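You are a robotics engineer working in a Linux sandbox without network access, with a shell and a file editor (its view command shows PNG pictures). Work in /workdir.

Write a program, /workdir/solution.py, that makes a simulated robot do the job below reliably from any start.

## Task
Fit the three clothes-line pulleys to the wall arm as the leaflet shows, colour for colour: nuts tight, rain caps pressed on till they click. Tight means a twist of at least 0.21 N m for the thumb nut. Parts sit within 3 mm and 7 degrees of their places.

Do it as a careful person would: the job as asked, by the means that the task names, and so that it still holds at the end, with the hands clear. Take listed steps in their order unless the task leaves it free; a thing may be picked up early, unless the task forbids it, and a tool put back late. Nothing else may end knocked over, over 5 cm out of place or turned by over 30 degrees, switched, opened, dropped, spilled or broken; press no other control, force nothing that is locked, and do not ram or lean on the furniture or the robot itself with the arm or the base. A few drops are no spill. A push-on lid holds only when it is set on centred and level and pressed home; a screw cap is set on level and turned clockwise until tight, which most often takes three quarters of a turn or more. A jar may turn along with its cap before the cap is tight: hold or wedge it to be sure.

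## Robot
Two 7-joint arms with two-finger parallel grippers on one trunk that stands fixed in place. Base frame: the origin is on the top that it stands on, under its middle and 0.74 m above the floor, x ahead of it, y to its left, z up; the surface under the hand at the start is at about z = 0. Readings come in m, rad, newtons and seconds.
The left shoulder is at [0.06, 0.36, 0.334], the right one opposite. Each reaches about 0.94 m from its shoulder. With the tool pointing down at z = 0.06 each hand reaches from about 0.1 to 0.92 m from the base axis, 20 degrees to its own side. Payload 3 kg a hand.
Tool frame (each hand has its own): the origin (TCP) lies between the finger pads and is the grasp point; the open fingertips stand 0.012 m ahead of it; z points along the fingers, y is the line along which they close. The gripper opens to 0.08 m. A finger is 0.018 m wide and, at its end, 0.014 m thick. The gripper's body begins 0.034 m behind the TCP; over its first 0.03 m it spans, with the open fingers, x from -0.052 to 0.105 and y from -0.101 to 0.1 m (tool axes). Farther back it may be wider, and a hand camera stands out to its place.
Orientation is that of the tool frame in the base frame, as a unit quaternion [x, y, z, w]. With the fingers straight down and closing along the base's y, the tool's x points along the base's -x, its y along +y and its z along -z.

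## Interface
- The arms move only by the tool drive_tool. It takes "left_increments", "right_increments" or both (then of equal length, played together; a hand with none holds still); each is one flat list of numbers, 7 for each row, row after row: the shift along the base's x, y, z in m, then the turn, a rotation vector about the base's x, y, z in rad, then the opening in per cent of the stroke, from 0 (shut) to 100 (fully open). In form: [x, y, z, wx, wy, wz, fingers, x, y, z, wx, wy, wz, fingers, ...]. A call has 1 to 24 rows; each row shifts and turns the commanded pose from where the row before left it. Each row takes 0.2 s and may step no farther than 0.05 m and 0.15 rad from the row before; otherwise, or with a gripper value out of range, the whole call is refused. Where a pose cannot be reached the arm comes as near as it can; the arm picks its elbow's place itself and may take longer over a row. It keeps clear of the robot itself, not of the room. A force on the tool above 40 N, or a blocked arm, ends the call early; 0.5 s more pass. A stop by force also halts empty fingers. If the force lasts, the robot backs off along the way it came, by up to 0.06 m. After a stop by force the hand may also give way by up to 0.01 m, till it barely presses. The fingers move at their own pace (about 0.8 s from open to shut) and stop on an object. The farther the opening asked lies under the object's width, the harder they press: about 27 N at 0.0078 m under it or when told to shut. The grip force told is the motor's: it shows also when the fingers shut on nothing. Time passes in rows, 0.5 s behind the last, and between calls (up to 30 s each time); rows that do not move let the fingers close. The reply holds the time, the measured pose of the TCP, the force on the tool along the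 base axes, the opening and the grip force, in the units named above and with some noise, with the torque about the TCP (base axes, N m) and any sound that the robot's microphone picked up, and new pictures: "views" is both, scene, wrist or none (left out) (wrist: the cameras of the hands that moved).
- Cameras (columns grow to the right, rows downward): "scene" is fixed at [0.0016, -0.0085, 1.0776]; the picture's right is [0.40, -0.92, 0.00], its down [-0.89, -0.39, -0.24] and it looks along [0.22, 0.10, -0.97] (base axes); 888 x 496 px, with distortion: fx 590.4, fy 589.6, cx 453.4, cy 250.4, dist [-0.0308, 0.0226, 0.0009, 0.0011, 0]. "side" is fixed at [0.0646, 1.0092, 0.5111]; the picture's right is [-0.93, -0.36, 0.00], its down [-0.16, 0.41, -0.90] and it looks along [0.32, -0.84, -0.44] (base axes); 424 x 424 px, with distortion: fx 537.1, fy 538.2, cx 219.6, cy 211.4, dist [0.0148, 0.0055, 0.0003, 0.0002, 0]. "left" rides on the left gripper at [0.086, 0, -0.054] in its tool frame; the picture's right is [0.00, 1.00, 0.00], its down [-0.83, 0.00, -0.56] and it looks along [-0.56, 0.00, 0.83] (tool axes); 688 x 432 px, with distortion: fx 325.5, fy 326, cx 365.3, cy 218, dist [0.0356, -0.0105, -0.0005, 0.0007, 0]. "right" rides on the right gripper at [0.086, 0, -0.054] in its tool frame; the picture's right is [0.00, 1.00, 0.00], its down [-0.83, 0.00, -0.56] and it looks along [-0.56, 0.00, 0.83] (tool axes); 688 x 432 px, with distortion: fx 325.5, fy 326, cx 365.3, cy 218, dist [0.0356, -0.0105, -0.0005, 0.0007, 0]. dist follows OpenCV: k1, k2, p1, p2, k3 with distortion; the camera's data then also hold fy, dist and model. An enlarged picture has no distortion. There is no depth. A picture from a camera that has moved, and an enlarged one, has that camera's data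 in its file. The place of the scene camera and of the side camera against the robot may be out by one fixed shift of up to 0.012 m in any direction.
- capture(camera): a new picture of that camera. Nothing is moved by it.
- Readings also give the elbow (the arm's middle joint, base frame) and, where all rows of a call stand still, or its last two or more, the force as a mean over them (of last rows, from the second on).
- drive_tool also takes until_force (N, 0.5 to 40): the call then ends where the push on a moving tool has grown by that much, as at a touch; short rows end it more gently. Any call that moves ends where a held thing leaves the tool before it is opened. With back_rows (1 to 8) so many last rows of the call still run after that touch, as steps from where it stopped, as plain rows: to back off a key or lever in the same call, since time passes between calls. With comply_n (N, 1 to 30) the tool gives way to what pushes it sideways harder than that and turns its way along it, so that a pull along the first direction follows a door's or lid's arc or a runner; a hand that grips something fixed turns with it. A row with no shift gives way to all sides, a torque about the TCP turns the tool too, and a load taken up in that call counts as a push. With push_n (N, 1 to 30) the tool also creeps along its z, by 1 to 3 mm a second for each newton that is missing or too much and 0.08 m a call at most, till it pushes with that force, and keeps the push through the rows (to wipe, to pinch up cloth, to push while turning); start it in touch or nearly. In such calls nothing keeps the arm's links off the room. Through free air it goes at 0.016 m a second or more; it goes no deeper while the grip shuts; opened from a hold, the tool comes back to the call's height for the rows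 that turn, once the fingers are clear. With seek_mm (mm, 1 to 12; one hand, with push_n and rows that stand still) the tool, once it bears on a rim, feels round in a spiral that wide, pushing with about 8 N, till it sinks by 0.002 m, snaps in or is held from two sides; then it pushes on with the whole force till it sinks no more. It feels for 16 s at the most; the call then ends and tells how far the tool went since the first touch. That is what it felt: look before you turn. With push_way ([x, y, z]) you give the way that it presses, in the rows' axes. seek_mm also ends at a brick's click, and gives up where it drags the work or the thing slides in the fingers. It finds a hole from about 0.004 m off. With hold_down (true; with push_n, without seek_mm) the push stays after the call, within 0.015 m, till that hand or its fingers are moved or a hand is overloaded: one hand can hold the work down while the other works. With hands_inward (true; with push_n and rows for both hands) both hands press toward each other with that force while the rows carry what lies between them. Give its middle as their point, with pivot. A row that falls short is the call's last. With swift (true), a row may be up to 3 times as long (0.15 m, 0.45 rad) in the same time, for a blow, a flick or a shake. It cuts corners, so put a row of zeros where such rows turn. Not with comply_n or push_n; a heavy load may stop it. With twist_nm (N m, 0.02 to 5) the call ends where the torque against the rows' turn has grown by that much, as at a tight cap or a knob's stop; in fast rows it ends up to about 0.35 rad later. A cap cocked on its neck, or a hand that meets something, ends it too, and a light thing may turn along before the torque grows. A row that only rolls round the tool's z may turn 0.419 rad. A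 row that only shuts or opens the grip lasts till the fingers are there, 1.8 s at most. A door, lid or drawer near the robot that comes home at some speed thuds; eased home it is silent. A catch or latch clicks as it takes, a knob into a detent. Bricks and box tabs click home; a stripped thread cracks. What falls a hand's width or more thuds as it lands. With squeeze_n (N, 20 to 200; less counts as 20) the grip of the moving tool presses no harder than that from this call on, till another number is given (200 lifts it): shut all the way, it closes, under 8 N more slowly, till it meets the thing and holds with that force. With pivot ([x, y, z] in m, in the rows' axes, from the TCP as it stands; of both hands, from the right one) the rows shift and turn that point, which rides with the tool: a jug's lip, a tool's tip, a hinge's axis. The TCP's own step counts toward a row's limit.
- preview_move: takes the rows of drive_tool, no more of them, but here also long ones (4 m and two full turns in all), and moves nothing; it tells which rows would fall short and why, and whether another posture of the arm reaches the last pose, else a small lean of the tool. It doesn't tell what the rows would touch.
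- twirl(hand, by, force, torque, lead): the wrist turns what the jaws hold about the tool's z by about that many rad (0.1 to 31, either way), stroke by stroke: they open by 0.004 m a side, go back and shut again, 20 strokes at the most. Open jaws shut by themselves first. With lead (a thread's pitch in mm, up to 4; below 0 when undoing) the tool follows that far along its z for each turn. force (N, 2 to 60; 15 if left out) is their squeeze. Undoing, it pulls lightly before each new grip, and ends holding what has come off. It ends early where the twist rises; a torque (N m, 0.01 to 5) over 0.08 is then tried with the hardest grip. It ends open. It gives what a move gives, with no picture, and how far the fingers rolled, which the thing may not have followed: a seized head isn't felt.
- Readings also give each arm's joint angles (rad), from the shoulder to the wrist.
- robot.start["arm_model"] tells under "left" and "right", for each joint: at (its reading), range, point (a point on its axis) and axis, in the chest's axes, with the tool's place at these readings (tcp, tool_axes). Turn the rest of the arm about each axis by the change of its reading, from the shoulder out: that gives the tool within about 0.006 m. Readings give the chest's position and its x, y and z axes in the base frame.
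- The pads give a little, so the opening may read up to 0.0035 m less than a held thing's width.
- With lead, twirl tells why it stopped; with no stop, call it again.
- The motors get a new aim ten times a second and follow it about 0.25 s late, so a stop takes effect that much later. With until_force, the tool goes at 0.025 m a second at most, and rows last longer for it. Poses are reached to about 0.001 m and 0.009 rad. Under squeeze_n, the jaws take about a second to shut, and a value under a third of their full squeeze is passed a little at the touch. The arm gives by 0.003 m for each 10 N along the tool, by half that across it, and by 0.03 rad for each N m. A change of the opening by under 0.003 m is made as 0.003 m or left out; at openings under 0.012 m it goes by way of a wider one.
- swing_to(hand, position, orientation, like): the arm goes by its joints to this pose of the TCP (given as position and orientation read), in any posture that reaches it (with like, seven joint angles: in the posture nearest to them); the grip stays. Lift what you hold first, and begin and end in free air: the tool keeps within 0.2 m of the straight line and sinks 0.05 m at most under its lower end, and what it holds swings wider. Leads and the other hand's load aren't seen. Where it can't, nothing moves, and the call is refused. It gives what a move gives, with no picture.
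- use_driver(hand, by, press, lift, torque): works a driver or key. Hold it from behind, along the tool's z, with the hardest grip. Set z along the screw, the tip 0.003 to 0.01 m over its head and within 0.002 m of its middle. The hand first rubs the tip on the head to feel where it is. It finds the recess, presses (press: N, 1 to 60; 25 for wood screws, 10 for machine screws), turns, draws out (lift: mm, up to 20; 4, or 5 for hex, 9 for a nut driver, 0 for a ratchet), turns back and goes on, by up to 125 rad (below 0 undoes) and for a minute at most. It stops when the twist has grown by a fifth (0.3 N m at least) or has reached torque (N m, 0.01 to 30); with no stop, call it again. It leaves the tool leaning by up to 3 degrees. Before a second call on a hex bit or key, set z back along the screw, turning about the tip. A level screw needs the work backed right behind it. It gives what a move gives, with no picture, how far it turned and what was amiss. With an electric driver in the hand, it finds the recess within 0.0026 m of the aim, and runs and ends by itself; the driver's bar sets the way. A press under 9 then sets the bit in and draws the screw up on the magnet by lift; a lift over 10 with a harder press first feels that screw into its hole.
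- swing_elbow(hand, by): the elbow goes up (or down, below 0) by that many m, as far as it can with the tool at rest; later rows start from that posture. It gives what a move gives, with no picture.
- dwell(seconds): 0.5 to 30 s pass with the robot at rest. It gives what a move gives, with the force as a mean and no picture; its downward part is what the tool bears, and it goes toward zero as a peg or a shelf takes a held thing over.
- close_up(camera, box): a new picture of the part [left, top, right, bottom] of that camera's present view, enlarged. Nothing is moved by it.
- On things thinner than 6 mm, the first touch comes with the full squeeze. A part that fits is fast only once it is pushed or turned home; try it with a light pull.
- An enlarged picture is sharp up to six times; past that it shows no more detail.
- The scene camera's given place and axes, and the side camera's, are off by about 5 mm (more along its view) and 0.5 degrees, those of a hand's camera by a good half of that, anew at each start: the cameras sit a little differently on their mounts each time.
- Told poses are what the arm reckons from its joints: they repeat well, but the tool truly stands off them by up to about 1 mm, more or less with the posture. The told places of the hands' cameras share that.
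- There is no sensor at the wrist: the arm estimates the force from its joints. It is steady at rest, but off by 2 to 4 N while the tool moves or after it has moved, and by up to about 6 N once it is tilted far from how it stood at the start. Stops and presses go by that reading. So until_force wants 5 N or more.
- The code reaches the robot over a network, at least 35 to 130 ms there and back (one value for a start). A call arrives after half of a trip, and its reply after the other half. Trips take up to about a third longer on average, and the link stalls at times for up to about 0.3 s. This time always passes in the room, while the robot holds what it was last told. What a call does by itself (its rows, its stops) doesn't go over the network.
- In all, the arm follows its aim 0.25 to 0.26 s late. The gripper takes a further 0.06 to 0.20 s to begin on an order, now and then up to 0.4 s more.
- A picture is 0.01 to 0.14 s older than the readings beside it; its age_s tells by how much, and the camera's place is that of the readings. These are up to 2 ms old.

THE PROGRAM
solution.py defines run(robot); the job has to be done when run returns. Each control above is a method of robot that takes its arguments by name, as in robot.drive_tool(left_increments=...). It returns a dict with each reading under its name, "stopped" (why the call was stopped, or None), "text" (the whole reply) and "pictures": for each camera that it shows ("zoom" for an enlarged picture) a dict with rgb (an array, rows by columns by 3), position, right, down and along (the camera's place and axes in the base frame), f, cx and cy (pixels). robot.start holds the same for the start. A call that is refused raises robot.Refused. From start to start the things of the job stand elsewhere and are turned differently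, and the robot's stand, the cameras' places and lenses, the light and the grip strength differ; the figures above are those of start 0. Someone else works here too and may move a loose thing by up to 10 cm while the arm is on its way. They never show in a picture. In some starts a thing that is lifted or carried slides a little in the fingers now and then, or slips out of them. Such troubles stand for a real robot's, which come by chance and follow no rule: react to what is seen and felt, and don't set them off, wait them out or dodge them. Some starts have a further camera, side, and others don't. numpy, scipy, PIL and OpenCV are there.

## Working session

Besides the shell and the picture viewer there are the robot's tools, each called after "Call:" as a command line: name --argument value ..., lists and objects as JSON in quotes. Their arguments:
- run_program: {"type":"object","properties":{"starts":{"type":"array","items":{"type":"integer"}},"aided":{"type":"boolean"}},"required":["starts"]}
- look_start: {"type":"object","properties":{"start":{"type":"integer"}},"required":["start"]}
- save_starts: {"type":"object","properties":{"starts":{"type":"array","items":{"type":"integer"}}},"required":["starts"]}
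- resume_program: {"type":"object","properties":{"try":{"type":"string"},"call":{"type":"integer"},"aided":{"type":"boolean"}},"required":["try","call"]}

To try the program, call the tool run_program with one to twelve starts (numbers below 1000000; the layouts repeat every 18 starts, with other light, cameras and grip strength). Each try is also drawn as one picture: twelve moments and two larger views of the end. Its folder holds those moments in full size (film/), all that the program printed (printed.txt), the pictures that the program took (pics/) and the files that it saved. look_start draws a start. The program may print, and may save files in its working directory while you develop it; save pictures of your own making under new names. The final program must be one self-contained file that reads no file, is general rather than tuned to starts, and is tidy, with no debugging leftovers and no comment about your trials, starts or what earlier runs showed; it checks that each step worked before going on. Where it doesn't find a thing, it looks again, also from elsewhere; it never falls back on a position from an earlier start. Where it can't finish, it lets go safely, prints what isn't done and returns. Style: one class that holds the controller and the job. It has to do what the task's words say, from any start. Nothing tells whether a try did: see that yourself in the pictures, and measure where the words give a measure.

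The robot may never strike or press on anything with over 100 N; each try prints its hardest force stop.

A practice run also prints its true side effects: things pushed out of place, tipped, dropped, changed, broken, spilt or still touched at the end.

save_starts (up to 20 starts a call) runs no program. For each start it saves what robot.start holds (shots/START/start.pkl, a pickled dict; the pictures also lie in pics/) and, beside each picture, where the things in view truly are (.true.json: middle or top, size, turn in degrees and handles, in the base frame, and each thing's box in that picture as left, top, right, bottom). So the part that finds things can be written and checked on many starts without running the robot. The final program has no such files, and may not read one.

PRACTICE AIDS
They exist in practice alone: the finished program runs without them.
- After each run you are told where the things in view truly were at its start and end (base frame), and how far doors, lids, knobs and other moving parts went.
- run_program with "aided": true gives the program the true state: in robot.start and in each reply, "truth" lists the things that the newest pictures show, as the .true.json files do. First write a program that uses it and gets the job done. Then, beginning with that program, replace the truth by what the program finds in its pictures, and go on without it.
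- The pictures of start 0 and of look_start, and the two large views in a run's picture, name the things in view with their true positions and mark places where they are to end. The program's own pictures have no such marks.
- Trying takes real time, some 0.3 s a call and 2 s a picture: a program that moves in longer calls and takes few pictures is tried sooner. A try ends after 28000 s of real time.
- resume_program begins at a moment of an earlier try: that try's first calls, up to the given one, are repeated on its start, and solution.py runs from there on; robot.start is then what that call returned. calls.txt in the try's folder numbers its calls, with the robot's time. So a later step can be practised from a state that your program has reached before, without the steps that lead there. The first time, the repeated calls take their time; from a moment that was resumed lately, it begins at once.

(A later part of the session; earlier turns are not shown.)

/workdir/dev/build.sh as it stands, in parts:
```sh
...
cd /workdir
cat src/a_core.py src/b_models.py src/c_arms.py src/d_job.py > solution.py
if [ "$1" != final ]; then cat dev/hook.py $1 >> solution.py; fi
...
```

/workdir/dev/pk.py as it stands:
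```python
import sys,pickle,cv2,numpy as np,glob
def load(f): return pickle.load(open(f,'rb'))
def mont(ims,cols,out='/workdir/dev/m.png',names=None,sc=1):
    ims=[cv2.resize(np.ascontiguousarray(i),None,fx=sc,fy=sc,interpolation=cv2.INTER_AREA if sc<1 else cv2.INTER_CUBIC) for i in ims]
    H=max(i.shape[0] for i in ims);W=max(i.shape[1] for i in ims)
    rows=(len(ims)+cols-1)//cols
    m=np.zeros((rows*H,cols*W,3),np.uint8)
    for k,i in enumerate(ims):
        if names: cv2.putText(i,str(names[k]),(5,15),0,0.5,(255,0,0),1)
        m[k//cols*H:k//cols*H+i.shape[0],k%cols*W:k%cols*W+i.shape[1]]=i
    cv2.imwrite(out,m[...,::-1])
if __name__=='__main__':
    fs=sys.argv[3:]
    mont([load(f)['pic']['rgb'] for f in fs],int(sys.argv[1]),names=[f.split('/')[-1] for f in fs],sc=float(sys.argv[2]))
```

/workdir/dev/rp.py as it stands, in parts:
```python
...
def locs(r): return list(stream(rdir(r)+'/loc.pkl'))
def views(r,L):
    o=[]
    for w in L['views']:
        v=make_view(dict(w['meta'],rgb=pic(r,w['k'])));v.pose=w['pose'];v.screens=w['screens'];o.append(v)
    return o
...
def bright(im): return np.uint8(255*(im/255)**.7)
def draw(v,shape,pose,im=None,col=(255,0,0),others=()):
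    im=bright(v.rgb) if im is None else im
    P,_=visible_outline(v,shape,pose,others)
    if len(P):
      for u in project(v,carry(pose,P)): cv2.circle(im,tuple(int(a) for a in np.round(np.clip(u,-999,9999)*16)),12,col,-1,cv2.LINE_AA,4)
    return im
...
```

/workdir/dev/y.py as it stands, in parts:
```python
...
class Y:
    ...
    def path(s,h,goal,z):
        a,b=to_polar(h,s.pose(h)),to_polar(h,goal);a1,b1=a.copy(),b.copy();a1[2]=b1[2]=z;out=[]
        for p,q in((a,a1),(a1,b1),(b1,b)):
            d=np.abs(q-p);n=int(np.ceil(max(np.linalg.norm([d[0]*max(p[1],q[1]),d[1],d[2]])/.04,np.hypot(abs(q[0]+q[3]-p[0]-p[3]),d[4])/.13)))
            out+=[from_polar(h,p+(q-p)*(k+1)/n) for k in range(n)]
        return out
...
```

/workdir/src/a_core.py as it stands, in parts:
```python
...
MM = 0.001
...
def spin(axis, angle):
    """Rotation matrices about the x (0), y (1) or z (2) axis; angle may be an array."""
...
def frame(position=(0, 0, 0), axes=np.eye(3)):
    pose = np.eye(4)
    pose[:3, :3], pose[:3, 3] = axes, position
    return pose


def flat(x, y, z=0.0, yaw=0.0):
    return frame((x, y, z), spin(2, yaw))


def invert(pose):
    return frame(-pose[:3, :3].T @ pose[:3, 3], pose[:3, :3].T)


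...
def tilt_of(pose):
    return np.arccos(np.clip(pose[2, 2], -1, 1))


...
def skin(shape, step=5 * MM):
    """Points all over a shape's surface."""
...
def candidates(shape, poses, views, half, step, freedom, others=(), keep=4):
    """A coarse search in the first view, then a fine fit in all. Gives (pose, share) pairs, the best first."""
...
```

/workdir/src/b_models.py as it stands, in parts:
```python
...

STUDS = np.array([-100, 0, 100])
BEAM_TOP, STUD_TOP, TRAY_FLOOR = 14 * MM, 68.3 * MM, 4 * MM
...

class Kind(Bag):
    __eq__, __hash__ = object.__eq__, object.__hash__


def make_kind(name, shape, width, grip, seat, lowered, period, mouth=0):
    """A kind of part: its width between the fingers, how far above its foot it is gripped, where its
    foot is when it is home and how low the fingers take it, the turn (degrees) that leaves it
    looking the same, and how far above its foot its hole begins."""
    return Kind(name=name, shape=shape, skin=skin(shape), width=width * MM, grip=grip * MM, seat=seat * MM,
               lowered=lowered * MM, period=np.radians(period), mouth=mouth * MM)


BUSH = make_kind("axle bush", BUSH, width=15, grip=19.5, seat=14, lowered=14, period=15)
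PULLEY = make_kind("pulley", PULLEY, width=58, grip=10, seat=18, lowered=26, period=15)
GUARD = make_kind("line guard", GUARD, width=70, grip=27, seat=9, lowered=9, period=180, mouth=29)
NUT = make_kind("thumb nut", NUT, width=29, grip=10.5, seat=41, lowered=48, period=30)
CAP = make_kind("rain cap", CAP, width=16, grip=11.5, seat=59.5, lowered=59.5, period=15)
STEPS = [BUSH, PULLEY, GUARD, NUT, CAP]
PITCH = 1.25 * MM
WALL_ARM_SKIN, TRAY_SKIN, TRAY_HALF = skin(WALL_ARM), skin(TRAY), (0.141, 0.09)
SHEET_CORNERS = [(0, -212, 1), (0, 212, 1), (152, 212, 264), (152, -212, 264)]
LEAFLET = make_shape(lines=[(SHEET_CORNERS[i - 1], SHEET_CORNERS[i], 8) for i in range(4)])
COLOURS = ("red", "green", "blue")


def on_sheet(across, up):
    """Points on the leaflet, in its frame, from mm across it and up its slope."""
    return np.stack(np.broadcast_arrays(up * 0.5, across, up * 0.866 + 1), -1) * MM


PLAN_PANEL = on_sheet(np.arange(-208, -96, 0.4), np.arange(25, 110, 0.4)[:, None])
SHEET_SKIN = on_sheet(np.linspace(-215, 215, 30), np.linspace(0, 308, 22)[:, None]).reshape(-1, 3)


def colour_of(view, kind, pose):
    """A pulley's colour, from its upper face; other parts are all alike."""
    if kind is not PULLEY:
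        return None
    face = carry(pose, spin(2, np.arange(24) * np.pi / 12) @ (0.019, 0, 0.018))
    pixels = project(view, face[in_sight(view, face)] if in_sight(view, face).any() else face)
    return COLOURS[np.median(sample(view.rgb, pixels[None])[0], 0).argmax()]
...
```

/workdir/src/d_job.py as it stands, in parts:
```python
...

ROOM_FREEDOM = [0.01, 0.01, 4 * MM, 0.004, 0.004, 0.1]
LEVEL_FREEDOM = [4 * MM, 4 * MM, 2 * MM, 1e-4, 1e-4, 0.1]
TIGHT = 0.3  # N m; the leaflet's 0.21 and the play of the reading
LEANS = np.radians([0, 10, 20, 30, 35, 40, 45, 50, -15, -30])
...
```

```bash
cd /workdir; cp -r src dev/src_027; python3 - <<'E'
s=open('src/b_models.py').read()
a=s.index('class Kind(Bag)');b=s.index('STEPS = ')
s=s[:a]+'''class Kind(Bag):
    __eq__, __hash__ = object.__eq__, object.__hash__


def make_kind(name, shape, width, grip, seat, lowered, period, upsets=(), mouth=0):
    """A kind of part: its width between the fingers, how far above its foot it is gripped, where its
    foot is when it is home and how low the fingers take it, the turn (degrees) that leaves it
    looking the same, the tilts at which it can lie, and how far above its foot its hole begins."""
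    points, rests = skin(shape), []
    for axes in spin(0, np.radians([0, *upsets])):
        low, high = (points @ axes.T).min(0), (points @ axes.T).max(0)
        rests.append(frame((0, -(low[1] + high[1]) / 2 * abs(axes[2, 1]), -low[2]), axes))
    return Kind(name=name, shape=shape, skin=points, rests=rests, width=width * MM, grip=grip * MM, seat=seat * MM,
                lowered=lowered * MM, period=np.radians(period), mouth=mouth * MM)


def upset(rest):
    return rest[2, 2] < 0.5


def on_its_side(rest):
    return abs(rest[2, 2]) < 0.5


def headings(kind, rest):
    """The turns about the upright in which a resting part has to be looked for."""
    if on_its_side(rest):
        return np.radians(np.arange(0, 360, 5 if kind is GUARD else 15))
    return np.radians(np.arange(0, 180, 5) if kind is GUARD else [0, 10, 20] if kind is NUT else [0])


def resting_freedom(rest):
    return (np.reshape(LEVEL_FREEDOM, (2, 3)) @ np.abs(rest[:3, :3])).ravel()


BUSH = make_kind("axle bush", BUSH, width=15, grip=18.5, seat=14, lowered=14, period=15, upsets=[106, 180])
PULLEY = make_kind("pulley", PULLEY, width=58, grip=10, seat=18, lowered=26, period=15)
GUARD = make_kind("line guard", GUARD, width=70, grip=27, seat=9, lowered=9, period=180, upsets=[90, 180], mouth=29)
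NUT = make_kind("thumb nut", NUT, width=29, grip=10.5, seat=41, lowered=48, period=30, upsets=[90, 180])
CAP = make_kind("rain cap", CAP, width=16, grip=11.5, seat=59.5, lowered=59.5, period=15, upsets=[90])
'''+s[b:]
s=s.replace('''STUDS = np.array''','''ROOM_FREEDOM = [0.01, 0.01, 4 * MM, 0.004, 0.004, 0.1]
LEVEL_FREEDOM = [4 * MM, 4 * MM, 2 * MM, 1e-4, 1e-4, 0.1]
STUDS = np.array''')
open('src/b_models.py','w').write(s)
s=open('src/d_job.py').read()
s=s.replace('''ROOM_FREEDOM = [0.01, 0.01, 4 * MM, 0.004, 0.004, 0.1]
LEVEL_FREEDOM = [4 * MM, 4 * MM, 2 * MM, 1e-4, 1e-4, 0.1]
''','')
open('src/d_job.py','w').write(s)
E
cat > /tmp/a.py <<'E'
import sys,time;sys.path.insert(0,'/workdir/dev')
from rp import *
ims=[]
for run,kind,tgt,first in (('027_start43',GUARD,(.373,-.134),170),('027_start37',CAP,(.387,.141),550)):
  k=0
  for l in locs(run):
    if l['who']!='spot_parts' or l['n']<first or np.any(np.abs(l['poses']-tgt)>np.array(l['half'])-.02): continue
    k+=1
    if k>3: break
    v=views(run,l)[0];im=bright(v.rgb);print(run,l['i'])
    for rest,col in zip(kind.rests,((255,0,0),(0,255,0),(0,0,255))):
        t=time.time();C=candidates(kind.shape,[flat(*l['poses'],2*MM,y)@rest for y in headings(kind,rest)],[v],(*l['half'],0),1.5*MM,resting_freedom(rest),keep=10)
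        print('  tilt %d %.1fs'%(np.degrees(tilt_of(rest)),time.time()-t),[('*' if np.linalg.norm((p@invert(rest))[:2,3]-tgt)<.012 else '')+'%.2f(%d,%d,%d)'%(s,*(p@invert(rest))[:3,3]*1e3) for p,s in C[:5]])
        for p,s in C:
            if s>.38: draw(v,kind.shape,p,im,col)
    if k<3: ims.append(im)
mont(ims,2,names=['']*len(ims),sc=1)
E
python3 /tmp/a.py
```

```text
027_start43 60
  tilt 0 1.3s ['0.82(284,-98,2)', '0.31(255,-97,2)', '*0.27(372,-131,2)', '0.25(292,-98,2)', '0.16(245,-97,2)']
  tilt 90 1.5s ['*0.67(372,-133,2)', '0.06(320,-44,1)', '0.06(254,-43,0)', '0.03(328,-44,1)', '0.03(310,-44,1)']
  tilt 180 0.9s ['0.41(284,-97,0)', '*0.28(373,-133,0)', '0.03(265,-69,1)', '0.03(253,-69,2)', '0.03(244,-69,2)']
027_start43 61
  tilt 0 1.1s ['*0.40(372,-131,1)', '0.27(393,-131,2)', '*0.25(384,-131,1)', '0.22(384,-107,2)', '0.17(389,-75,1)']
  tilt 90 2.2s ['*0.81(372,-133,1)', '0.25(390,-104,1)', '0.23(389,-225,1)', '0.20(411,-97,1)', '*0.16(379,-133,2)']
  tilt 180 1.1s ['*0.36(372,-133,1)', '0.22(390,-133,2)', '*0.14(382,-133,2)', '0.09(396,-72,1)', '0.07(389,-72,2)']
027_start43 81
  tilt 0 1.1s ['*0.23(371,-132,2)', '0.05(311,-51,1)', '0.02(371,-52,1)', '0.01(299,-51,1)', '0.00(243,-73,1)']
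  tilt 90 2.3s ['*0.59(372,-133,2)', '*0.26(379,-136,2)', '0.04(228,-44,1)', '0.03(349,-46,2)', '0.03(285,-45,1)']
  tilt 180 1.0s ['*0.44(373,-131,2)', '*0.42(380,-131,1)', '0.07(373,-107,1)', '0.06(370,-107,1)', '0.05(225,-69,1)']
027_start37 144
  tilt 0 0.2s ['*0.39(388,140,2)', '0.20(346,250,2)', '0.16(345,136,2)', '0.16(336,-2,1)', '0.16(338,59,2)']
  tilt 90 0.8s ['*0.62(386,140,2)', '*0.48(389,141,2)', '0.47(342,270,1)', '0.47(337,162,1)', '0.45(337,212,1)']
027_start37 152
  tilt 0 0.1s ['0.29(335,4,2)', '0.23(326,-14,2)', '0.20(342,153,2)', '0.13(345,4,2)', '*0.12(387,137,2)']
  tilt 90 0.6s ['*0.69(385,138,3)', '*0.66(388,139,3)', '0.53(324,-14,1)', '0.53(327,-14,1)', '0.47(345,1,1)']
027_start37 154
  tilt 0 0.1s ['*0.30(388,140,1)', '0.27(335,132,2)', '0.26(344,153,1)', '0.19(331,175,1)', '0.19(337,251,1)']
  tilt 90 0.7s ['*0.52(389,141,3)', '*0.47(387,139,3)', '0.33(350,-15,2)', '*0.30(388,142,1)', '*0.29(389,139,2)']
```

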